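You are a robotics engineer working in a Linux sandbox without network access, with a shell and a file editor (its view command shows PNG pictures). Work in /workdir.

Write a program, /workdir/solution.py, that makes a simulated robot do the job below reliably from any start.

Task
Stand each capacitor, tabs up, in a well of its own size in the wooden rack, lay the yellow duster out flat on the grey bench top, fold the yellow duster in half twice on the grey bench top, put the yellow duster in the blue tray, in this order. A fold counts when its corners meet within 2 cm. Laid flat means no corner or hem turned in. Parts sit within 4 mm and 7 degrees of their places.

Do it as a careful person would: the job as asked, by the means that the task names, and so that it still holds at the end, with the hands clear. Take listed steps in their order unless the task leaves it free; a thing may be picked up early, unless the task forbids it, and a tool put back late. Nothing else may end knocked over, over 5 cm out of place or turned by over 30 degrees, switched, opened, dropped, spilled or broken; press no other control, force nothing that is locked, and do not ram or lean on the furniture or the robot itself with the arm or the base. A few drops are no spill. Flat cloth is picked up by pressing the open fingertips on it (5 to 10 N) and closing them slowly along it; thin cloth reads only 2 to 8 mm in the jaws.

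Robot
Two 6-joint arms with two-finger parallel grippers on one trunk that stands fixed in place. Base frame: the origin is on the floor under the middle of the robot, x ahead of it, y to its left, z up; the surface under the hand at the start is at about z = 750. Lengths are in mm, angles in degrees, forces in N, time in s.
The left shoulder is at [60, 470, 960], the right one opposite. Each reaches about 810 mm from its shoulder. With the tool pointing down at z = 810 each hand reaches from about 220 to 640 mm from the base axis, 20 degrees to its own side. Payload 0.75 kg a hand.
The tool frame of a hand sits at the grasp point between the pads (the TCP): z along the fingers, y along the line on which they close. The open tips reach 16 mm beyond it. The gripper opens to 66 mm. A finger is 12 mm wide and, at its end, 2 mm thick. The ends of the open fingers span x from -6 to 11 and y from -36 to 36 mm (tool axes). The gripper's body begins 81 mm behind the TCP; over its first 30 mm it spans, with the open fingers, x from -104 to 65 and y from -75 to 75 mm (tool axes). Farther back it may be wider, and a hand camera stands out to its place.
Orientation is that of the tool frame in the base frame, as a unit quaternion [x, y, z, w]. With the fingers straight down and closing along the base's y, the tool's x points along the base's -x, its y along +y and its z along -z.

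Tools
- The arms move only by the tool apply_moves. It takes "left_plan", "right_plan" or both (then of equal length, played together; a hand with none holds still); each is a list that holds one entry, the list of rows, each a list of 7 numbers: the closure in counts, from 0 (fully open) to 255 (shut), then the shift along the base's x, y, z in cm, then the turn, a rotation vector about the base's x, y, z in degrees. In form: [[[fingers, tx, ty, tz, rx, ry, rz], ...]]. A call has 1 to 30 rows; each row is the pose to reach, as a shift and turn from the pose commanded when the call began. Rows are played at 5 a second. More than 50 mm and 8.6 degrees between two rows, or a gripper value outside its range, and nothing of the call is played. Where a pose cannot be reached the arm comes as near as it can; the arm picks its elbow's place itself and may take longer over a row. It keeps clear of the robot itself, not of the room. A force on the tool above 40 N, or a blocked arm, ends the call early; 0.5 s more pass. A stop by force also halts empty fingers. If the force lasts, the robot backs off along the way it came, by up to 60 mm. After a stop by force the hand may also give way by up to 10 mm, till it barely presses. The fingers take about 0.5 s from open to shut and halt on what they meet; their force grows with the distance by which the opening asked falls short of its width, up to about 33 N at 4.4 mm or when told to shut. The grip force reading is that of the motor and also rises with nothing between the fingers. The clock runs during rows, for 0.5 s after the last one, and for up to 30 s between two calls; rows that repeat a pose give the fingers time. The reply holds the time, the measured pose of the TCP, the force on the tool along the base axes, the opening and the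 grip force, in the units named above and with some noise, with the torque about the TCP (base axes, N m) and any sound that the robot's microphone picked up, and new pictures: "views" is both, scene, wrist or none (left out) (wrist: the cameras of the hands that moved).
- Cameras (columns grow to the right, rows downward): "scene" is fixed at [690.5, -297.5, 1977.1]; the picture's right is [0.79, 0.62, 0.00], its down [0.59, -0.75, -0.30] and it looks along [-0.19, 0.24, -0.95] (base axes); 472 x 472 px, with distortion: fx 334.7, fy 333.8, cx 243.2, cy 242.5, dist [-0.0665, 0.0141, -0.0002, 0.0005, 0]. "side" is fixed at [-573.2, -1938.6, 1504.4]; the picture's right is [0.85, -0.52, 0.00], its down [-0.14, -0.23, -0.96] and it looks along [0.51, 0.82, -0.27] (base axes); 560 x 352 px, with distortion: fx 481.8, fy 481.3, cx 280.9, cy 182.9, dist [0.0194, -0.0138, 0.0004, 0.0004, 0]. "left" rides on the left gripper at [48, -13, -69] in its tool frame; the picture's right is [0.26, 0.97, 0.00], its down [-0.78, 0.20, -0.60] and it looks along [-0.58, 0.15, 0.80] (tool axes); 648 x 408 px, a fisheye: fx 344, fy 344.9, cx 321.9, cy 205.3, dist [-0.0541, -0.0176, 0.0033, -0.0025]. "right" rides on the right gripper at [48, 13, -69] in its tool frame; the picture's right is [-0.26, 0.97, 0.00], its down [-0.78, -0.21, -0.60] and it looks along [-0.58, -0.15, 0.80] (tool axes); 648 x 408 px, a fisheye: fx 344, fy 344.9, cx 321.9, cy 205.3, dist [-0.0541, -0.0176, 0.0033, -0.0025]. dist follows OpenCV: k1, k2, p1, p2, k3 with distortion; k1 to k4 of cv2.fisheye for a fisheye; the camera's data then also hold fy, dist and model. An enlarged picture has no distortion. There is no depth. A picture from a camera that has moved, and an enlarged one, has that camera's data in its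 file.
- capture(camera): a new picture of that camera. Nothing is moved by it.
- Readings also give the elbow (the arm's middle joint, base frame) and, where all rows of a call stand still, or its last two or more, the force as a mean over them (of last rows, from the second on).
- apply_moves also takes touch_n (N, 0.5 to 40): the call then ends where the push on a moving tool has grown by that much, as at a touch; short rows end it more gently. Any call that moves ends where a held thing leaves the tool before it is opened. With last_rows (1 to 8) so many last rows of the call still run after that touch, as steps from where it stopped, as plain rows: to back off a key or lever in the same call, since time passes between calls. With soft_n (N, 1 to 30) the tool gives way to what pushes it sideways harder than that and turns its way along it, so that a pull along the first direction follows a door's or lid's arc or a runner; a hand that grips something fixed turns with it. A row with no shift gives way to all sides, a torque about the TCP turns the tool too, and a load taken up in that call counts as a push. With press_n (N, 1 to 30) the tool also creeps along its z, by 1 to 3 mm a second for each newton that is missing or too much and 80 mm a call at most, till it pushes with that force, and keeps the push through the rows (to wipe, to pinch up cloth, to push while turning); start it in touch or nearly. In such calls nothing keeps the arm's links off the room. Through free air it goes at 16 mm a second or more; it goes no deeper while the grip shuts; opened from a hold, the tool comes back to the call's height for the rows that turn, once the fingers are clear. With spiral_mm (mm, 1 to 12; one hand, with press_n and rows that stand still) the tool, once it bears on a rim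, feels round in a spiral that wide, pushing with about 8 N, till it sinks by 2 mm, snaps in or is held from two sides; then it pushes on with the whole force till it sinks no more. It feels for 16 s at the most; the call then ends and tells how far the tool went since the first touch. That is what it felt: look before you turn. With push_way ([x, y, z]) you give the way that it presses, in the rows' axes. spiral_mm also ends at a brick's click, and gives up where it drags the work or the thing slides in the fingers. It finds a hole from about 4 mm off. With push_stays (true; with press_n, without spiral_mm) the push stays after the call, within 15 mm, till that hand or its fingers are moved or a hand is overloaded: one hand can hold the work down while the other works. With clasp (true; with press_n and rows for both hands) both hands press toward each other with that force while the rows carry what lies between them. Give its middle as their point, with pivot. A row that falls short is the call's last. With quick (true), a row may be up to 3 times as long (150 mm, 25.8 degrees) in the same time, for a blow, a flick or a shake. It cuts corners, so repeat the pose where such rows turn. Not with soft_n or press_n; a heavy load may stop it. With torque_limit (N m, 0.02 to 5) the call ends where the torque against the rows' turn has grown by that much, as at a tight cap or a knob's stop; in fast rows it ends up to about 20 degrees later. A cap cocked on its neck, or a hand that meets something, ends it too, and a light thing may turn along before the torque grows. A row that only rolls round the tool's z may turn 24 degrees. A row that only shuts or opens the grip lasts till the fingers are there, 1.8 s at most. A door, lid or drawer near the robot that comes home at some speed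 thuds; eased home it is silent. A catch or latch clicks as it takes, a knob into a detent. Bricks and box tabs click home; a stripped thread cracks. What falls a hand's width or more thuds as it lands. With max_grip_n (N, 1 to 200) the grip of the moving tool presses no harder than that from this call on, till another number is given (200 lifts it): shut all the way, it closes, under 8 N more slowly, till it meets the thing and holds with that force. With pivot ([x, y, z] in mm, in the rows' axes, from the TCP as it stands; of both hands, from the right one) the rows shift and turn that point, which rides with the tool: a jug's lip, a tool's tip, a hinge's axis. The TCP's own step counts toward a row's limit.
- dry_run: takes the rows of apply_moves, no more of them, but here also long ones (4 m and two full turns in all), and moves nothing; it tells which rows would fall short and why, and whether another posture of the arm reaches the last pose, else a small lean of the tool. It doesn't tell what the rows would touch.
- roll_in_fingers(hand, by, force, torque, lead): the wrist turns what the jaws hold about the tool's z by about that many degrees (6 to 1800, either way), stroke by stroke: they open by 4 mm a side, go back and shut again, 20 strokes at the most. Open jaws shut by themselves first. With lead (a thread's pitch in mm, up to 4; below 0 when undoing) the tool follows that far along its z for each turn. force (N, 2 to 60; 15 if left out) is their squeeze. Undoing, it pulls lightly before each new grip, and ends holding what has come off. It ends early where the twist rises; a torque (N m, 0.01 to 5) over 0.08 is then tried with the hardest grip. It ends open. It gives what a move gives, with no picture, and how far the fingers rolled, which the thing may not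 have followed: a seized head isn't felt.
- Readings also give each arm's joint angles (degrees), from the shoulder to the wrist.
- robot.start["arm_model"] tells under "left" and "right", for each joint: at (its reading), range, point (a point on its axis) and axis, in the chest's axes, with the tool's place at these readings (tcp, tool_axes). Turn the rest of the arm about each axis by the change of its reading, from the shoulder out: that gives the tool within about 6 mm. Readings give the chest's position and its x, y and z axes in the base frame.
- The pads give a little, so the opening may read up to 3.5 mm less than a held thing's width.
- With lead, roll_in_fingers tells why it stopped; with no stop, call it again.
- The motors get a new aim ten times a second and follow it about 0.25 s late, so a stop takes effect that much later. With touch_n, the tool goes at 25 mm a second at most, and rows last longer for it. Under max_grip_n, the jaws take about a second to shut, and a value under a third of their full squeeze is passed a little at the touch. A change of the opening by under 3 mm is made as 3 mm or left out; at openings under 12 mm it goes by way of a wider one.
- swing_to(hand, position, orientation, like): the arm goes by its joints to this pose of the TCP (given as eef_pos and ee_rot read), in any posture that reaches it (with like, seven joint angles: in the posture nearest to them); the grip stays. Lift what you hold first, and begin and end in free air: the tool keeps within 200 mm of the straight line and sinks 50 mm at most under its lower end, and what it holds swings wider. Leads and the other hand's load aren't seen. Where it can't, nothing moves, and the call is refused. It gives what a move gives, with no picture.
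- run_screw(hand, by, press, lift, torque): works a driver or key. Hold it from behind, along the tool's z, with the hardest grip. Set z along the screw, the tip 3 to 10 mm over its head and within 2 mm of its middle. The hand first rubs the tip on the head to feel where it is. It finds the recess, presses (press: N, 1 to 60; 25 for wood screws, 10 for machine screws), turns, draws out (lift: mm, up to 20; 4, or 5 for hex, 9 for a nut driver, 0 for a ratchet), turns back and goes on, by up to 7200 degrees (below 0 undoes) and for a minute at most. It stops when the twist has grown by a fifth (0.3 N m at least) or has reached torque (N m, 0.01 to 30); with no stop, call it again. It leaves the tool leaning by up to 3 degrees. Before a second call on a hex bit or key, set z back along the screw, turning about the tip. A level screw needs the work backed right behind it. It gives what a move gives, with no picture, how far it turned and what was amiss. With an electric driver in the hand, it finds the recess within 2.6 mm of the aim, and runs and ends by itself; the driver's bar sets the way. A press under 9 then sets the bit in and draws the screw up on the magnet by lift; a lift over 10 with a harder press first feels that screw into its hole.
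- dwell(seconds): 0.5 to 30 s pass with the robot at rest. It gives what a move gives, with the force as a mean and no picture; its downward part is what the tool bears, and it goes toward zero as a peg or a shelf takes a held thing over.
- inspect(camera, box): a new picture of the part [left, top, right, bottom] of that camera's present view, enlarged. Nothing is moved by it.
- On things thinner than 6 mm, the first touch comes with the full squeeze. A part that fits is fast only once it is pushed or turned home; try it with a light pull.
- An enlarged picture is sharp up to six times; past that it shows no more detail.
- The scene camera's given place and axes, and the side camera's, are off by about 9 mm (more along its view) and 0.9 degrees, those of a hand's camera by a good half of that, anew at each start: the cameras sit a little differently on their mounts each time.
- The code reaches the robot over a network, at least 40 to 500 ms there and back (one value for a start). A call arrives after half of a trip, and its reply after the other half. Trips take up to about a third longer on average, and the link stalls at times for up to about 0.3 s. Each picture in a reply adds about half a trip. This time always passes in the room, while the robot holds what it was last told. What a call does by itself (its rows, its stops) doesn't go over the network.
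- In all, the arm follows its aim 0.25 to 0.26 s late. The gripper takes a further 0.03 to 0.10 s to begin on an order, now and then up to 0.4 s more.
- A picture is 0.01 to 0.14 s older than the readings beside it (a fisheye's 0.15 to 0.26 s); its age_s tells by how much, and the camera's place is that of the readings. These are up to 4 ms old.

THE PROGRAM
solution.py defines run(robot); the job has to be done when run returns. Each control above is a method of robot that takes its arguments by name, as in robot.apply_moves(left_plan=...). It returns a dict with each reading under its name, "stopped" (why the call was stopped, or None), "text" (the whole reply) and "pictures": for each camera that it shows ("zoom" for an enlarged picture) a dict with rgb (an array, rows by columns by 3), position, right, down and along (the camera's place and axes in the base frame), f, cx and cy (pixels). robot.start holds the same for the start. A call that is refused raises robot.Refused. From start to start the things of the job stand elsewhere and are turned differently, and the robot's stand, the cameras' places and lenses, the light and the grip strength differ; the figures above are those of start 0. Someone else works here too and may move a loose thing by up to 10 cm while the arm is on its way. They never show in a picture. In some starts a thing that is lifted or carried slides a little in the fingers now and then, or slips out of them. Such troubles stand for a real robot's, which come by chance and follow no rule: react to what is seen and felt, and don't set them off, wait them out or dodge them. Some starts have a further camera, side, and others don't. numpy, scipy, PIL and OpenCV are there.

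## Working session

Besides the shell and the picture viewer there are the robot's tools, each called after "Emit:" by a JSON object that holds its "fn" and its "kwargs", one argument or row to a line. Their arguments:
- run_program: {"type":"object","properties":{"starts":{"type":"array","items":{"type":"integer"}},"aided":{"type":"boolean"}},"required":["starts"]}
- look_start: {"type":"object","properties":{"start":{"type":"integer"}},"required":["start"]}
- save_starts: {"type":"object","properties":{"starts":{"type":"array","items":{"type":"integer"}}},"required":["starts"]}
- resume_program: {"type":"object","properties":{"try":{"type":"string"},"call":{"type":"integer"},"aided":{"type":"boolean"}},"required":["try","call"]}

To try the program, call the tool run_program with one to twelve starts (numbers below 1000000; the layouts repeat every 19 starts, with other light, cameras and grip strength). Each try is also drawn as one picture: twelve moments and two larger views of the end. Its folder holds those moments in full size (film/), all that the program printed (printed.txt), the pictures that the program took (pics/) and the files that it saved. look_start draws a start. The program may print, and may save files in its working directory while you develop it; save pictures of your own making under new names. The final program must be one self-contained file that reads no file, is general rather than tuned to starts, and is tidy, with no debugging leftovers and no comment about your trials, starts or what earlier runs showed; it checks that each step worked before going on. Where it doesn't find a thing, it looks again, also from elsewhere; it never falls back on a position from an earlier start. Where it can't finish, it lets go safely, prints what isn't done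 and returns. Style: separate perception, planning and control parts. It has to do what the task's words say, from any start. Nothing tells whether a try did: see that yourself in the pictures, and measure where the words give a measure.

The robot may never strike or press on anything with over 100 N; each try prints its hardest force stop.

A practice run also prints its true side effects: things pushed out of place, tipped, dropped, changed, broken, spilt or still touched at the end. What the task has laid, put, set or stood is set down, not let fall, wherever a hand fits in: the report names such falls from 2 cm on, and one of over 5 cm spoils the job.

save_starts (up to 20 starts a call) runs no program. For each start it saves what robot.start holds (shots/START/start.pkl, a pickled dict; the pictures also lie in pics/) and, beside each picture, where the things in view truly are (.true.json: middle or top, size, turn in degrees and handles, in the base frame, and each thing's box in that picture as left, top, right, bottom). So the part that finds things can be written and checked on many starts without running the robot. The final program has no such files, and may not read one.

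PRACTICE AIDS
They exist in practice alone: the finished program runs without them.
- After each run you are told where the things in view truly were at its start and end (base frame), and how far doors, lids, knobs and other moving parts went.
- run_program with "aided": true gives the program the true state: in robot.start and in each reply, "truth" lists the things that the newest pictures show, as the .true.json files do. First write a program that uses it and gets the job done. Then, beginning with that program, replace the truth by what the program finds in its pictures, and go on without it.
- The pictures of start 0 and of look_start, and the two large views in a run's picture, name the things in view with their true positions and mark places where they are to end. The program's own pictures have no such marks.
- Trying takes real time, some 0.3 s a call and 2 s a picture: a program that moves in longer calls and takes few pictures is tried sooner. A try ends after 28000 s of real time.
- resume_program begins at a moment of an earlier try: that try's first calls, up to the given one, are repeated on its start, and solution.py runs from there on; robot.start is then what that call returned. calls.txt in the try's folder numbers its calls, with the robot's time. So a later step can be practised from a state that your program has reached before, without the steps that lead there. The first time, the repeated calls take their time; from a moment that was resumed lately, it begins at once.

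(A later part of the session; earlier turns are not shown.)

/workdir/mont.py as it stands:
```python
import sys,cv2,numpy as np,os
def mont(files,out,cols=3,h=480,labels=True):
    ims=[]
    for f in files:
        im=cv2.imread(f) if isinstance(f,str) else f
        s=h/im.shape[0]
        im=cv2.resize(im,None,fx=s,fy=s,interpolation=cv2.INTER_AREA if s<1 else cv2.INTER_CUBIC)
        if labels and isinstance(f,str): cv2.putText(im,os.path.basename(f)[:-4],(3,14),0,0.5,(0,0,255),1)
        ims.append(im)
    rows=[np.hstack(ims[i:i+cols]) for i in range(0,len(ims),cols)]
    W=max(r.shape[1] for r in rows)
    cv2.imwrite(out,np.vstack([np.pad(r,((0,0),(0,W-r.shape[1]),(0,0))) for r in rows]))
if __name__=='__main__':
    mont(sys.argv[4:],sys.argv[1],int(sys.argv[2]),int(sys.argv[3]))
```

```bash
cd /workdir && cat src/h_control.py src/e_duster.py
```

```text
# ======================================================================================================
# Control
# ======================================================================================================

ROW_TIME, MOST_ROWS = 0.2, 30
ROW_SHIFT, ROW_TURN = 48.0, np.radians(8.3)
STIFFNESS = np.array([43.0, 265.0, 227.0, 10.0, 37.0, 10.4])  # of the joints, in N m per radian


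class Friction:
    """Learns how far from its aim each joint comes to rest: it sags under its load and drags against its motion."""

    def __init__(self):
        # For each joint, in degrees: offset, sag per N m, drag, drag per N m.
        self.terms = np.array([[0, 0, 0.12, 0], [0, 0.11, 0.2, 0.075], [0, 0.05, 0.15, 0.06]] + [[0, 0, 0.25, 0]] * 3)
        self.spread = np.tile(np.diag(np.array([0.15, 0.04, 0.1, 0.02]) ** 2), (6, 1, 1))

    @staticmethod
    def _factors(torques, ways):
        return np.stack([np.ones(6), torques, -ways, -ways * np.abs(torques)], 1)

    def lag(self, torques, ways):
        return np.radians(np.sum(self._factors(torques, ways) * self.terms, 1))

    def learn(self, torques, ways, lag, travel):
        """Takes in the lag of those joints that came to rest after moving."""
        misses = np.degrees(lag - self.lag(torques, ways))
        for i, factors in enumerate(self._factors(torques, ways)):
            if abs(ways[i]) > 0.9 and abs(misses[i]) < 1.5:
                self.spread[i] += np.diag([1.0, 0, 0.3, 0]) * (0.02 + 0.002 * min(np.degrees(travel), 30)) ** 2
                gain = self.spread[i] @ factors / (factors @ self.spread[i] @ factors + 0.06 ** 2)
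                self.terms[i] += gain * misses[i]
                self.terms[i, 2:] = np.maximum(self.terms[i, 2:], 0.0)
                self.spread[i] -= np.outer(gain, factors @ self.spread[i])

    def expect_new_load(self):
        self.spread[:, 0, 0] += np.array([0, 0.3, 0.2, 0.1, 0.2, 0]) ** 2


class Arm:
    """What is known of one arm: its readings, the pose that it was last told, and its grip."""

    def __init__(self, side, start):
        self.side = side
        self.model, self.friction = ArmModel(side, start), Friction()
        self.frame = View(start['pictures'][side])
        self.bench_colour = bench_colour(self.frame)
        self.command, self.guessed = None, False
        self.closure = 0.0
        self.read(start)

    def read(self, reply):
        joints = np.radians(np.array(reply[self.side + '_joint angles'])[Chain.JOINTS])
        pose, jacobian, _ = self.model.chain.forward(joints)
        miss, shifts = reply[self.side + '_eef_pos'] - pose[:3, 3], jacobian[:3]
        self.joints = joints + shifts.T @ np.linalg.solve(shifts @ shifts.T + 150 ** 2 * np.eye(3), miss)
        self.opening = reply[self.side + '_gripper_width']
        self.grip_force = reply[self.side + '_gripper_force']

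    @property
    def pose(self):
        return self.model.tool(self.joints)

    @property
    def position(self):
        return self.pose[:3, 3]

    @property
    def tip(self):
        return carry(self.pose, TIP)

    @property
    def sign(self):
        """The way along y to this arm's own side."""
        return 1 if self.side == 'left' else -1

    def joints_along(self, poses):
        track, joints = [], self.joints
        for pose in poses:
            joints = self.model.joints_for(pose, joints)
            if joints is None or self.model.chain.margin(joints) < np.radians(1):
                raise Trouble(f'the {self.side} arm does not reach {np.round(pose[:3, 3])}')
            track.append(joints)
        return np.array(track)

    def aims_along(self, track):
        """Joint aims that make up for sag and drag, and the way in which each joint moves last."""
        aims, ways, former = [], np.zeros(6), self.joints
        for joints in track:
            step = joints - former
            ways = np.where(np.abs(step) > np.radians(0.015), np.sign(step), ways)
            former = np.where(np.abs(step) > np.radians(0.015), joints, former)
            aims.append(joints - self.friction.lag(self.model.chain.weight_torques(joints), ways))
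        return aims, ways

    def resting_aim(self, joints):
        """The aim under which the joints stay where they are without creeping."""
        return joints - self.friction.lag(self.model.chain.weight_torques(joints), np.zeros(6))

    def pressing_aim(self, joints, force):
        """The aim under which the fingertips, held up at these joints, press down with this force."""
        pose, jacobian, _ = self.model.chain.forward(joints)
        torques = -force * (jacobian[:3].T + np.cross(jacobian[3:].T, pose[:3, :3] @ TIP)) @ UP / 1000
        lag = self.friction.lag(self.model.chain.weight_torques(joints), np.clip(torques / 0.3, -1, 1))
        return joints + torques / STIFFNESS - lag

    def row(self, command, closure):
        swing = turn_vector(command[:3, :3] @ self.command[:3, :3].T)
        return [float(value) for value in np.r_[closure, (command[:3, 3] - self.command[:3, 3]) / 10, np.degrees(swing)]]


def closure_for(opening):
    return float(np.clip(255 * (1 - opening / FULL_OPENING), 0, 255))


def separation(first, second):
    """Distance and angle between two poses."""
    return np.linalg.norm(first[:3, 3] - second[:3, 3]), np.linalg.norm(turn_vector(first[:3, :3] @ second[:3, :3].T))


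def timed_rows(routes, speed, spin):
    """The poses, row by row, along routes of equally many poses, played together with a gentle start and end."""
    legs = np.array([[separation(a, b) for a, b in zip(route, route[1:])] for route in routes]).max(0)
    ends = np.r_[0, np.cumsum(np.maximum(legs[:, 0] / speed, np.degrees(legs[:, 1]) / spin) + 1e-6)]
    count = int(np.ceil(ends[-1] / ROW_TIME + (0.9 if ends[-1] > 0.05 else 0)))
    paces = np.minimum(1.0, np.minimum(np.arange(1, count + 1), np.arange(count, 0, -1)) / 2)
    marks = np.interp(np.cumsum(paces) / paces.sum() * ends[-1], ends, np.arange(len(ends)))
    spots = [(min(int(mark), len(legs) - 1), mark - min(int(mark), len(legs) - 1)) for mark in marks]
    return [[blend(route[leg], route[leg + 1], share) for leg, share in spots] for route in routes]


def within_row_limits(starts, commands):
    """The rows of commands for several arms, with more put in wherever a step would be too long."""
    rows, former = [], starts
    for row in zip(*commands):
        steps = np.array([separation(a, b) for a, b in zip(former, row)]) / (ROW_SHIFT, ROW_TURN)
        parts = int(steps.max()) + 1
        rows += [[blend(a, b, (i + 1) / parts) for a, b in zip(former, row)] for i in range(parts)]
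        former = row
    return rows


class Rig:
    """The robot's two arms and its cameras. Poses are true ones, as far as the arms' models know."""

    def __init__(self, robot):
        self.robot = robot
        self.left, self.right = self.arms = tuple(Arm(side, robot.start) for side in ('left', 'right'))
        scene = View(robot.start['pictures']['scene'])
        self.scene_pose, self.scene_given, self.scene_colour = scene.pose, scene.pose, bench_colour(scene)
        self.scene_frame = scene

    def other(self, arm):
        return self.right if arm is self.left else self.left

    def _call(self, control, **arguments):
        reply = getattr(self.robot, control)(**arguments)
        if 'left_joint angles' in reply:
            for arm in self.arms:
                arm.read(reply)
        return reply

    def _swing(self, arm, joints):
        command = arm.model.chain.pose(arm.resting_aim(joints))
        reply = self._call('swing_to', hand=arm.side, position=command[:3, 3].tolist(),
                           orientation=Rotation.from_matrix(command[:3, :3]).as_quat().tolist(),
                           like=np.insert(np.degrees(joints), 2, 0.0).tolist())
        arm.command, arm.guessed = None if reply['stopped'] else command, False

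    def know_command(self, arm):
        """Rows count from the pose last told, which a stop or a press changes; a swing on the spot sets it anew."""
        for _ in range(3):
            if arm.command is None or arm.guessed:
                try:
                    self._swing(arm, arm.joints)
                except self.robot.Refused:        # too near to the other hand: a guess has to do till they are apart
                    if arm.command is None:
                        arm.command, arm.guessed = arm.model.chain.pose(arm.resting_aim(arm.joints)), True
                    return
        if arm.command is None:
            raise Trouble(f'the {arm.side} arm is held up')

    def _play(self, arms, rows, closures=None, **options):
        """Plays rows of commands; gives the last reply."""
        calls = -(-len(rows) // MOST_ROWS)
        for part in np.array_split(np.arange(len(rows)), calls):
            plans = {arm.side + '_plan': [[arm.row(rows[k][i], arm.closure if closures is None else closures[k][i])
                                           for k in part]] for i, arm in enumerate(arms)}
            reply = self._call('apply_moves', **plans, **options)
            for i, arm in enumerate(arms):
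                arm.command = None if reply['stopped'] else rows[part[-1]][i]
            if reply['stopped']:
                break
        return reply

    def move(self, routes, speed=160.0, spin=36.0, free=True):
        """Takes each arm through its list of poses; with `free` nothing is to hold the hands back."""
        arms = list(routes)
        for arm in arms:
            self.know_command(arm)
        timed = timed_rows([[arm.pose] + list(routes[arm]) for arm in arms], speed, spin)
        tracks = [arm.joints_along(poses) for arm, poses in zip(arms, timed)]
        plans = [arm.aims_along(track) for arm, track in zip(arms, tracks)]
        commands = [[arm.model.chain.pose(aim) for aim in aims + [aims[-1], arm.resting_aim(track[-1])]]
                    for arm, track, (aims, _) in zip(arms, tracks, plans)]
        before = [arm.joints for arm in arms]
        reply = self._play(arms, within_row_limits([arm.command for arm in arms], commands))
        if reply['stopped']:
            raise Trouble(reply['stopped'])
        for arm, track, (aims, ways), was in zip(arms, tracks, plans, before):
            if np.abs(arm.joints - track[-1]).max() > np.radians(1.4 if free else 4.0):
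                arm.command = None                # the robot has changed the order, to keep clear of itself
            elif free:
                moved = np.abs(arm.joints - was) > np.radians(0.08)
                arm.friction.learn(arm.model.chain.weight_torques(arm.joints), ways * moved,
                                   arm.joints - aims[-1], np.abs(track[-1] - was).max())

    def go(self, arm, *poses, **manner):
        self.move({arm: poses}, **manner)

    def settle(self, arm, pose, tolerance=0.5, tries=4):
        """Corrects the hand's pose till it is within `tolerance` mm."""
        for _ in range(tries):
            distance, angle = separation(arm.pose, pose)
            if distance + 60 * angle < tolerance:
                return
            self.go(arm, pose, speed=60)

    def press(self, routes, forces, openings=None):
        """Takes the fingertips through these poses, one to a row, pressing down with this force, or with a force each.

        `openings` holds the grips' opening for each row.
        """
        arms = list(routes)
        for arm in arms:
            self.know_command(arm)
        commands = [[arm.model.chain.pose(arm.pressing_aim(joints, force)) for joints in arm.joints_along(routes[arm])]
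                    for arm, force in zip(arms, np.broadcast_to(forces, len(arms)))]
        rows = within_row_limits([arm.command for arm in arms], commands)
        closures = [[arm.closure for arm in arms]] * len(rows)
        if openings is not None:
            closures[-len(openings):] = [[closure_for(opening)] * len(arms) for opening in openings]
        for arm, closure in zip(arms, closures[-1]):
            arm.closure = closure
        return self._play(arms, rows, closures)

    def grip(self, openings, rows=1, **options):
        """Sets the openings of the hands, which stand still, over so many rows."""
        arms = list(openings)
        for arm in arms:
            self.know_command(arm)
        closures = np.linspace([arm.closure for arm in arms], [closure_for(openings[arm]) for arm in arms], rows + 1)[1:]
        for arm, closure in zip(arms, closures[-1]):
            arm.closure = closure
        self._play(arms, [[arm.command for arm in arms]] * rows, closures, **options)

    def look(self, arm, points=None):
        """A picture from a hand's camera, enlarged round `points` if they are given."""
        if points is None:
            view = View(self._call('capture', camera=arm.side)['pictures'][arm.side])
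            arm.bench_colour = bench_colour(view, arm.bench_colour)
            arm.joints = arm.model.joints_behind(view, arm.joints)
            pose = arm.pose @ arm.model.seat
        else:
            box = arm.frame.placed(arm.pose @ arm.model.seat).box_round(points)
            view = View(self._call('inspect', camera=arm.side, box=box)['pictures']['zoom'])
            arm.bench_colour = bench_colour(view, arm.bench_colour)
            pose = arm.pose @ arm.model.seat @ inverse(arm.model.chain.pose(arm.joints) @ arm.model.mount) @ view.pose
        view.rgb *= GREY / arm.bench_colour
        return view.placed(pose)

    def overview(self, points=None):
        """A picture from the scene camera, enlarged round `points` if they are given."""
        if points is None:
            view = View(self._call('capture', camera='scene')['pictures']['scene'])
        else:
            box = self.scene_frame.placed(self.scene_pose).box_round(points)
            view = View(self._call('inspect', camera='scene', box=box)['pictures']['zoom'])
        self.scene_colour = bench_colour(view, self.scene_colour)
        view.rgb *= GREY / self.scene_colour
        return view.placed(self.scene_pose @ inverse(self.scene_given) @ view.pose)


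# ======================================================================================================
# Perception: the duster
# ======================================================================================================

def cloth_colour(rgb):
    return ramp(-blueness(rgb), 0.12, 0.4)


def stripe_colour(rgb):
    return ramp(-shares(rgb)[0], -0.8, -0.6)


def cloth_pattern(rgb):
    return np.stack([cloth_colour(rgb), cloth_colour(rgb) * stripe_colour(rgb)], -1)


@dataclass(eq=False)
class Corner:
    """A corner of the duster's outline."""
    point: np.ndarray
    sides: np.ndarray                        # the two directions that lead away from it
    likeness: float                          # of the pattern to that at a true corner
    blunt: float                             # how much of its tip is missing

    @property
    def inward(self):
        return unit(self.sides.sum(0))

    @property
    def true(self):
        return self.likeness > 0.6


class Footprint:
    """The duster as it lies on a level, from pictures and their masks; each picture fills in what those before it hide."""

    def __init__(self, pictures, grid):
        self.grid, self.seen = grid, np.zeros(grid.points.shape[:2], bool)
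        self.rgb = np.full(grid.points.shape, GREY, np.float32)
        for view, hidden in pictures:
            new = (view.sample(grid.points, ~hidden) > 0.99) & ~self.seen
            self.rgb[new] = view.sample(grid.points, smooth(view.rgb, 0.5))[new]
            self.seen |= new
        cloth = cv2.morphologyEx((cloth_colour(self.rgb) > 0.5).astype(np.uint8), cv2.MORPH_OPEN, np.ones((3, 3)))
        contours = [each for each in cv2.findContours(cloth, cv2.RETR_EXTERNAL, cv2.CHAIN_APPROX_NONE)[0]
                    if cv2.contourArea(each) * grid.step ** 2 > 600 and self._yellow_within(each)]
        self.cloth = cv2.drawContours(np.zeros_like(cloth), contours, -1, 1, cv2.FILLED) > 0
        self.outlines = [grid.point(each[:, 0]) for each in contours]

    def _yellow_within(self, contour):
        inside = cv2.drawContours(np.zeros(self.seen.shape, np.uint8), [contour], -1, 1, cv2.FILLED) > 0
        return np.mean(blueness(self.rgb[inside]) < -0.42) > 0.2

    @property
    def points(self):
        return self.grid.points[self.cloth]

    @property
    def area(self):
        return self.cloth.sum() * self.grid.step ** 2

    def value(self, image, points):
        return values_at(image, self.grid.cell(points), 0.0)

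    def depth(self):
        """How far each cell lies inside the outline."""
        return cv2.distanceTransform(self.cloth.astype(np.uint8), cv2.DIST_L2, 3) * self.grid.step

    def unseen_border(self):
        """Points of the outline at which the duster may go on out of sight."""
        points = np.vstack(self.outlines + [np.zeros((0, 3))])
        return points[self.value(cv2.erode(self.seen.astype(np.uint8), np.ones((5, 5)), borderValue=0), points) < 0.5]

    def _likeness(self, point, sides):
        u, v = np.meshgrid(np.arange(2.0, 64.0), np.arange(2.0, 64.0))
        points = point + u[..., None] * sides[0] + v[..., None] * sides[1]
        shown = self.value(self.cloth, points) > 0.99
        if shown.mean() < 0.6:
            return 0.0
        stripes = self.value(stripe_colour(self.rgb), points)[shown]
        patterns = [smooth(((u + a) % CHECK < STRIPE) | ((v + b) % CHECK < STRIPE), 2.0)[shown]
                    for a, b in itertools.product((0, STRIPE), repeat=2)]
        return max(unit(stripes - stripes.mean()) @ unit(pattern - pattern.mean()) for pattern in patterns)

    def _corner_at(self, line, index):
        reach = np.linalg.norm(line - line[index], axis=1)
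        arms = []
        for way in (-1, 1):
            run = (index + way * np.arange(min(len(line), int(60 / self.grid.step)))) % len(line)
            run = run[:np.argmax(np.r_[reach[run], np.inf] > 32)]
            points = line[run[reach[run] > 6]]
            if len(points) < 8:
                return None
            _, spread, axes = np.linalg.svd(points - points.mean(0), full_matrices=False)
            if spread[1] > 1.3 * np.sqrt(len(points)) or self.value(self.seen, points + 3 * unit(line[index] - line.mean(0))).mean() < 0.6:
                return None
            arms.append((points.mean(0), axes[0] * np.sign(axes[0] @ (points.mean(0) - line[index]))))
        (first, first_way), (second, second_way) = arms
        if abs(first_way @ second_way) > 0.45:
            return None
        sides = np.array([first_way, second_way])
        point = first + first_way * np.linalg.solve((sides * [[1], [-1]]).T[:2], (second - first)[:2])[0]
        blunt = flat_distance(line, point).min()
        if blunt > 9 or self.value(self.cloth, (point + 15 * sides.sum(0))[None])[0] < 0.5:
            return None
        return Corner(point, sides, self._likeness(point, sides), blunt)

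    def corners(self):
        """The outline's square corners, the truest first."""
        found, span = [], int(20 / self.grid.step)
        for line in self.outlines:
            sharpness = np.sum(unit(np.roll(line, span, 0) - line) * unit(np.roll(line, -span, 0) - line), 1)
            for index in np.argsort(-sharpness):
                if sharpness[index] < -0.6:
                    break
                if sharpness[index] >= sharpness.take(np.arange(index - span // 2, index + span // 2), mode='wrap').max():
                    corner = self._corner_at(line, index)
                    if corner is not None and all(flat_distance(corner.point, other.point) > 10 for other in found):
                        found.append(corner)
        return sorted(found, key=lambda corner: -corner.likeness)

    def rectangle(self, size, tolerance):
        """Four points round the outline, if that is a whole rectangle of this size, its long side first; else None."""
        corners = [corner.point for corner in self.corners() if corner.blunt < 0.55 * tolerance]
        for points in itertools.combinations(corners, 4):
            points = np.array(sorted(points, key=lambda point: bearing(point - np.mean(points, 0))))
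            points = np.roll(points, int(flat_distance(points[0], points[1]) < flat_distance(points[1], points[2])), 0)
            lengths = flat_distance(points, np.roll(points, -1, 0))
            sides = outline(points, 4, 0)[0]
            if (np.abs(lengths - np.tile(size, 2)).max() < tolerance
                    and cKDTree(np.vstack(self.outlines)).query(sides)[0].max() < tolerance):
                return points
        return None

    def drift(self, view, hidden, point, window):
        """By how much a close view shows the duster shifted near `point`; None if it shows something else there."""
        near, wide = (Grid(make_pose(at_height(point, self.grid.pose[2, 3])), (size, size), 1.0) for size in (window, window + 30))
        shown = (view.sample(near.points, ~hidden) > 0.99).astype(np.float32)
        known = smooth(cloth_pattern(self.value(self.rgb, wide.points)), 1.2)
        seen = smooth(cloth_pattern(view.sample(near.points, smooth(view.rgb, 1.0))), 1.2)
        costs = cv2.matchTemplate(known, seen, cv2.TM_SQDIFF, mask=shown) / max(shown.sum(), 1.0)
        cost, _, cell, _ = cv2.minMaxLoc(costs)
        shift = np.r_[wide.half - near.half - cell, 0.0]
        return shift if cost < 0.07 and np.abs(shift).max() < 14 else None


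def lowest_tip(pictures, holder):
    """The lowest point of the duster that hangs from `holder`, as far as the pictures agree; None if they show none."""
    masks = [(view, hidden, cv2.dilate((blueness(smooth(view.rgb, 0.8)) < -0.33).astype(np.uint8), np.ones((3, 3))) > 0)
             for view, hidden in pictures]
    tip = holder - 370 * UP
    for reach, step in (((150, 150, 170), 6.0), ((40, 40, 24), 1.5)):
        points = tip + np.stack(np.meshgrid(*(np.arange(-half, half + 1, step) for half in reach)), -1)
        votes = np.zeros(points.shape[:-1])
        for view, hidden, cloth in masks:
            columns, rows = np.moveaxis(np.clip(np.round(view.project(points)), 0, view.size - 1).astype(int), -1, 0)
            votes += (view.shows(points) & ~hidden[rows, columns]) * np.where(cloth[rows, columns], 1, -len(masks))
        parts, count = ndimage.label(votes >= 2, np.ones((3, 3, 3)))
        if count == 0:
            return None
        solid = points[parts == 1 + np.bincount(parts.ravel())[1:].argmax()]
        lowest = solid[solid[:, 2] < solid[:, 2].min() + 4]
        tip = lowest[flat_distance(lowest, np.median(lowest, 0)).argmin()]
    return tip
```

```bash
cd /workdir && cat dev_common.py dev_m0.py dev_m1.py; cat lg.sh; cat sheet.py; ls tries 2>/dev/null | tail -5; ls | head -150
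```

```text
import pickle, time, os
np.set_printoptions(precision=2,suppress=True,linewidth=200,sign=' ')
class Spy:
    """Wraps the robot: keeps the newest truth and a log of calls."""
    def __init__(s,robot): s.r=robot; s.start=robot.start; s.Refused=robot.Refused; s.truth={}; s.before=0; s.log=[]; s.last=robot.start; s.t=0; s.note(robot.start)
    def note(s,r):
        for t in r.get('truth') or []:
            if 'capacitor' in t['name'] and 'rack' not in t['name']: continue
            s.truth[t['name']]=t
        if r.get('truth'): s.all=r['truth']
        s.t=r.get('t',s.t)
    def __getattr__(s,name):
        f=getattr(s.r,name)
        def g(**kw):
            t=time.time(); r=f(**kw); s.note(r); s.last=r
            s.log.append((name,{k:v for k,v in kw.items()},{k:v for k,v in r.items() if k not in('pictures',)},time.time()-t))
            return r
        return g
def save_state(rig,name,**extra):
    r=rig.robot; rig.robot=None
    pickle.dump((rig.__dict__,extra),open(name,'wb')) ; rig.robot=r
def P(p,yaw=0,lean=0,roll=0): return make_pose(p,tool_axes(yaw,lean,roll))
def save_view(v,name): cv2.imwrite(name,np.clip(v.rgb,0,255).astype(np.uint8)[...,::-1])
class _U(pickle.Unpickler):
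    def find_class(s,m,n): return globals()[n] if n in globals() and not m.startswith(('numpy','builtins','copyreg','scipy')) else super().find_class(m,n)
class _P(pickle.Pickler):
    def reducer_override(s,o):
        if isinstance(o,type) and globals().get(o.__name__) is o and o.__module__==__name__: return (eval,('__import__("builtins").KLASS["%s"]'%o.__name__,))
        return NotImplemented
import builtins; builtins.KLASS=globals()
def dump(o,name): _P(open(name,'wb')).dump(o)
def load(name): return pickle.load(open(name,'rb'))
def save_state(rig,name,**extra):
    spy=rig.robot; d=dict(rig.__dict__); d.pop('robot')
    n=getattr(spy,'before',0)+len(spy.log); dump((d,extra,n),name+'.pkl'); print('STATE',name,'call',n,'t',spy.t,'real',round(sum(l[3] for l in spy.log)))
def load_state(robot,name):
    d,extra,n=load(name); rig=Rig.__new__(Rig); rig.__dict__.update(d)
    if robot is not None: rig.robot=Spy(robot); rig.robot.before=n
    return rig,extra
_LOG=[None]
def print(*a,**k):
    if __name__ in('__main__','off') and not os.path.exists('solution.py') or os.getcwd()=='/workdir': return builtins.print(*a,**k)
    if _LOG[0] is None: _LOG[0]=open('log.txt','w')
    builtins.print(*a,**k,file=_LOG[0],flush=True)
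FMT={}
def trace(*names):
    for n in names:
        def mk(f,n):
            def g(*a,**k):
                try: r=f(*a,**k)
                except Trouble as e:
                    print(' ',n,'TROUBLE',e,'call',SPY.before+len(SPY.log),'t',SPY.t); raise
                print(' ',n,'call',SPY.before+len(SPY.log),'t',SPY.t,FMT.get(n,lambda r,a:'')(r,a)); return r
            return g
        globals()[n]=mk(globals()[n],n)
def begin(robot,path):
    global SPY,rig,room,L,R,E
    rig,E=load_state(robot,'/workdir/runs/'+path+'.pkl'); SPY=rig.robot; room=E['room']; L,R=rig.arms
    for a in rig.arms: a.guessed=getattr(a,'guessed',False)
    return rig
def gauge():
    if 'T' not in E:
        rig.overview(); rk=SPY.truth['wooden capacitor rack']; tr=SPY.truth['blue tray']
        a=np.array(rk['centre'][:2])-tr['centre'][:2]; b=room.rack[:2,3]-room.tray[:2,3]
        dy=bearing(b)-bearing(a); E['T']=level_pose(*room.rack[:2,3],0,dy)@inverse(level_pose(*rk['centre'][:2],0,0)); print('gauge',pose_change(E['T']))
    return E['T']
def tc(new=False):
    if new: SPY.capture(camera='scene')
    return carry(E['T'],np.array(SPY.truth['yellow duster']['own_corners']))
def I(x): return np.round(np.asarray(x,float)).astype(int).tolist()
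def hands(): return f"L{I(L.tip)} {L.opening} R{I(R.tip)} {R.opening}"
def save(name): save_state(rig,name,**E)
def snap(tag):
    near,mid=lane(room); rig.overview(at_height(np.array([near+190,mid])+circle(290,8)[0][:,:2],750.)); print('   *',tag,'call',SPY.before+len(SPY.log),I(tc()),hands())
def tstr(t): return None if t is None else f"{t.arm.side} {I(t.point[:2])} yaw {t.yaw:.0f} lean {t.lean:.0f}"
FMT.update(look_at_duster=lambda r,a:f"area {r.area/1e3:.0f} "+' '.join(f"{I(c.point[:2])}/{c.likeness:.2f}/{c.blunt:.0f}" for c in r.corners())+f" truth {I(tc())}",
  first_touch=lambda r,a:tstr(r),apex_touch=lambda r,a:tstr(r),far_corner_touches=lambda r,a:r and [tstr(t) for t in r],
  lowest_tip=lambda r,a:f"{None if r is None else I(r)} truth {I(tc()[tc()[:,2].argmin()])}",
  aim=lambda r,a:[tstr(t) for t in a[1]])
for n in 'pinch_up hang_up take_lowest_corner hold_level raise_edge lay_away lay_toward open_pleats drag'.split(): FMT[n]=lambda r,a:hands()
_drift=Footprint.drift
def drift(s,*a):
    k=cv2.minMaxLoc; got=[]
    def m(c): got.append(k(c)[0]); return k(c)
    cv2.minMaxLoc=m
    try: r=_drift(s,*a)
    finally: cv2.minMaxLoc=k
    print('    drift',r,'cost %.3f'%got[0]); return r
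Footprint.drift=drift
trace(*[n for n in FMT if n in globals()])
def run(robot):
    begin(robot,'012_start13/racked'); gauge()
    stand_back(rig)
    fp=look_at_duster(rig,room)
    for n in ('hold_level','raise_edge','lay_from_diagonal'):
        def mk(f,n):
            def g(*a):
                r=f(*a); snap(n); SPY.inspect(camera='side',box=[150,60,430,340]); return r
            return g
        globals()[n]=mk(globals()[n],n)
    spread_out(rig,room,fp)
    stand_back(rig); fp=look_at_duster(rig,room); print(fp.rectangle(DUSTER_SIZE,10)); save('flat')
#!/bin/bash
# lg.sh run : compact log
date; cut -c1-${2:-210} runs/$1/log.txt | sed 's/ gf [0-9.]* F \[[^]]*\]//g; s/ stopped None//; s/  */ /g'
import sys,glob
from mont import mont
# sheet.py run cols h [pattern] [from] [to]
a=sys.argv; fs=sorted(glob.glob(f'runs/{a[1]}/pics/*.png'),key=lambda f:int(f.split('/')[-1].split('_')[0]))
if len(a)>4: fs=[f for f in fs if any(p in f.split('/')[-1] for p in a[4].split(','))]
if len(a)>5: fs=fs[int(a[5]):int(a[6]) if len(a)>6 else None]
print([f.split('/')[-1][:-4] for f in fs]); mont(fs,'v/a.png',int(a[2]),int(a[3]))
an1.py
an10.py
an11.py
an12.py
an13.py
an14.py
an15.py
an16.py
an17.py
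an18.py
an19.py
an2.py
an20.py
an21.py
an22.py
an23.py
an24.py
an25.py
an26.py
an27.py
an28.py
an29.py
an3.py
an30.py
an31.py
an32.py
an33.py
an34.py
an35.py
an36.py
an37.py
an38.py
an39.py
an4.py
an40.py
an41.py
an42.py
an43.py
an5.py
an6.py
an7.py
an8.py
an9.py
build.py
cal.pkl
cal_0.pkl
cal_12.pkl
dev_c1.py
dev_caps.py
dev_common.py
dev_ctl.py
dev_d1.py
dev_k0.py
dev_k1.py
dev_k10.py
dev_k11.py
dev_k12.py
dev_k13.py
dev_k14.py
dev_k15.py
dev_k16.py
dev_k17.py
dev_k18.py
dev_k19.py
dev_k2.py
dev_k20.py
dev_k21.py
dev_k22.py
dev_k23.py
dev_k3.py
dev_k4.py
dev_k5.py
dev_k6.py
dev_k7.py
dev_k8.py
dev_k9.py
dev_m0.py
dev_m1.py
dev_p1.py
dev_survey.py
geo.py
lg.sh
lib.py
mont.py
off.py
pics
rooms.pkl
runs
sheet.py
shots
solution.py
src
start0
v
```

```bash
cd /workdir && ./lg.sh 065_start13 230; python3 sheet.py 065_start13 6 260 zoom 0
```

```text
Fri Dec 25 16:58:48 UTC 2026
gauge [ 1.84 -3.68 0. 0. 0. -0.03]
 look_at_duster call 271 t 436.3 area 30 [400, 162]/0.39/2 truth [[519, 86, 751], [571, 33, 763], [300, 71, 752], [401, 160, 751]]
 first_touch call 271 t 436.3 left [389, 125] yaw 7 lean 5
 pinch_up call 278 t 453.9 L[390, 129, 761] 2.7 R[278, -440, 1004] 65.9
 hang_up call 280 t 465.7 L[390, 30, 1375] 2.7 R[316, -185, 933] 65.9
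 lowest_tip call 284 t 469.6 [404, 7, 940] truth [404, 11, 939]
 lowest_tip call 286 t 472.2 [404, 7, 940] truth [404, 11, 940]
 take_lowest_corner call 288 t 476.9 L[389, 31, 1376] 2.7 R[401, 24, 956] 8.9
 hold_level call 289 t 481.1 L[470, 225, 1057] 2.7 R[470, -145, 1059] 8.9
 * hold_level call 290 [[499, -41, 838], [454, -163, 1080], [468, 113, 827], [489, 210, 1050]] L[470, 225, 1057] 2.7 R[470, -145, 1059] 8.9
 look_at_duster call 296 t 486.5 area 53 [493, 38]/0.95/1 [462, 189]/0.74/1 [316, -83]/0.42/0 [267, 310]/0.00/4 truth [[495, 36, 751], [261, -109, 802], [464, 188, 753], [291, 262, 761]]
 apex_touch call 296 t 486.5 None
 apex_touch call 296 t 486.5 left [459, 29] yaw -54 lean 20
 * lay_from_diagonal call 297 [[495, 36, 751], [261, -109, 802], [464, 188, 753], [291, 263, 761]] L[272, 269, 775] 2.7 R[269, -102, 774] 8.9
 drift [ 1. 0. 0.] cost 0.003
 aim call 302 t 494.5 ['left [460, 29] yaw -54 lean 20']
 pinch_up call 308 t 508.6 L[465, 28, 763] 2.4 R[269, -100, 817] 30.0
 hang_up call 311 t 523.7 L[390, 29, 1374] 2.4 R[314, -186, 935] 65.9
 lowest_tip call 315 t 527.5 [351, 51, 930] truth [352, 56, 925]
 lowest_tip call 317 t 530.6 [351, 51, 929] truth [353, 57, 925]
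 take_lowest_corner call 319 t 535.0 L[389, 30, 1375] 2.4 R[350, 65, 944] 1.6
 hold_level call 320 t 540.2 L[470, 231, 1057] 2.2 R[470, -151, 1060] 1.6
 * hold_level call 321 [[482, 243, 1045], [482, 101, 850], [462, -166, 1048], [482, -17, 827]] L[470, 231, 1057] 2.2 R[470, -151, 1060] 1.6
 look_at_duster call 327 t 545.6 area 58 [452, 177]/0.96/3 [492, 67]/0.90/3 truth [[277, 289, 756], [452, 177, 758], [261, -117, 776], [492, 66, 754]]
 apex_touch call 327 t 545.6 None
 apex_touch call 327 t 545.6 left [460, 54] yaw -45 lean 20
 * lay_from_diagonal call 328 [[277, 289, 756], [452, 177, 758], [261, -117, 776], [492, 66, 754]] L[272, 280, 774] 2.2 R[271, -100, 777] 1.6
 drift [ 3. 0. 0.] cost 0.007
 aim call 333 t 554.0 ['left [463, 54] yaw -45 lean 20']
 pinch_up call 339 t 568.1 L[467, 52, 761] 1.9 R[272, -97, 819] 29.7
 hang_up call 342 t 583.2 L[391, 28, 1378] 1.9 R[315, -185, 936] 65.6
 lowest_tip call 346 t 587.1 [424, 27, 1002] truth [455, 49, 1003]
 lowest_tip call 350 t 592.2 [434, 50, 1004] truth [455, 50, 1004]
 lowest_tip call 352 t 594.9 [434, 47, 1004] truth [455, 50, 1004]
 lowest_tip call 359 t 606.5 [433, 38, 1001] truth [444, 49, 1003]
 lowest_tip call 361 t 609.1 [432, 37, 1003] truth [444, 48, 1003]
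 take_lowest_corner call 363 t 613.5 L[389, 29, 1379] 1.9 R[430, 52, 1017] 1.4
 hold_level call 364 t 617.3 L[393, 200, 1100] 1.9 R[389, -123, 1100] 1.1
 * hold_level call 365 [[381, -139, 1101], [429, 14, 954], [423, -8, 1012], [416, 197, 1096]] L[393, 200, 1100] 1.9 R[389, -123, 1100] 1.1
 hang_up call 370 t 628.0 L[316, 193, 936] 65.9 R[386, -22, 1379] 1.4
 lowest_tip call 374 t 631.8 [416, 66, 1046] truth [335, -7, 991]
 lowest_tip call 378 t 637.2 [308, -147, 1011] truth [335, -7, 991]
 lowest_tip call 380 t 640.8 [323, -116, 975] truth [328, -43, 994]
 lowest_tip call 387 t 652.2 [298, -153, 1009] truth [327, -12, 993]
 lowest_tip call 389 t 655.8 [312, -19, 997] truth [321, -50, 996]
 take_lowest_corner call 391 t 661.0 L[310, -34, 1012] 1.6 R[385, -23, 1381] 1.4
 hold_level call 392 t 665.1 L[390, 204, 1101] 1.6 R[389, -129, 1097] 1.1
 * hold_level call 393 [[381, -144, 1099], [379, -63, 913], [382, 217, 1099], [380, 88, 873]] L[390, 204, 1101] 1.6 R[389, -129, 1097] 1.1
 hang_up call 398 t 676.4 L[384, 27, 1380] 1.6 R[317, -186, 937] 65.9
 lowest_tip call 402 t 680.2 [402, -27, 1011] truth [415, -56, 951]
 lowest_tip call 406 t 685.5 [381, 5, 989] truth [416, -57, 952]
 lowest_tip call 408 t 688.2 [478, 176, 942] truth [416, -56, 951]
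 take_lowest_corner TROUBLE the right arm does not reach [ 480. 150. 961.] call 408 t 688.2
['313_zoom', '333_zoom', '334_zoom', '337_zoom', '340_zoom', '341_zoom', '365_zoom', '366_zoom', '370_zoom', '373_zoom', '374_zoom', '412_zoom', '413_zoom', '441_zoom', '442_zoom']
```

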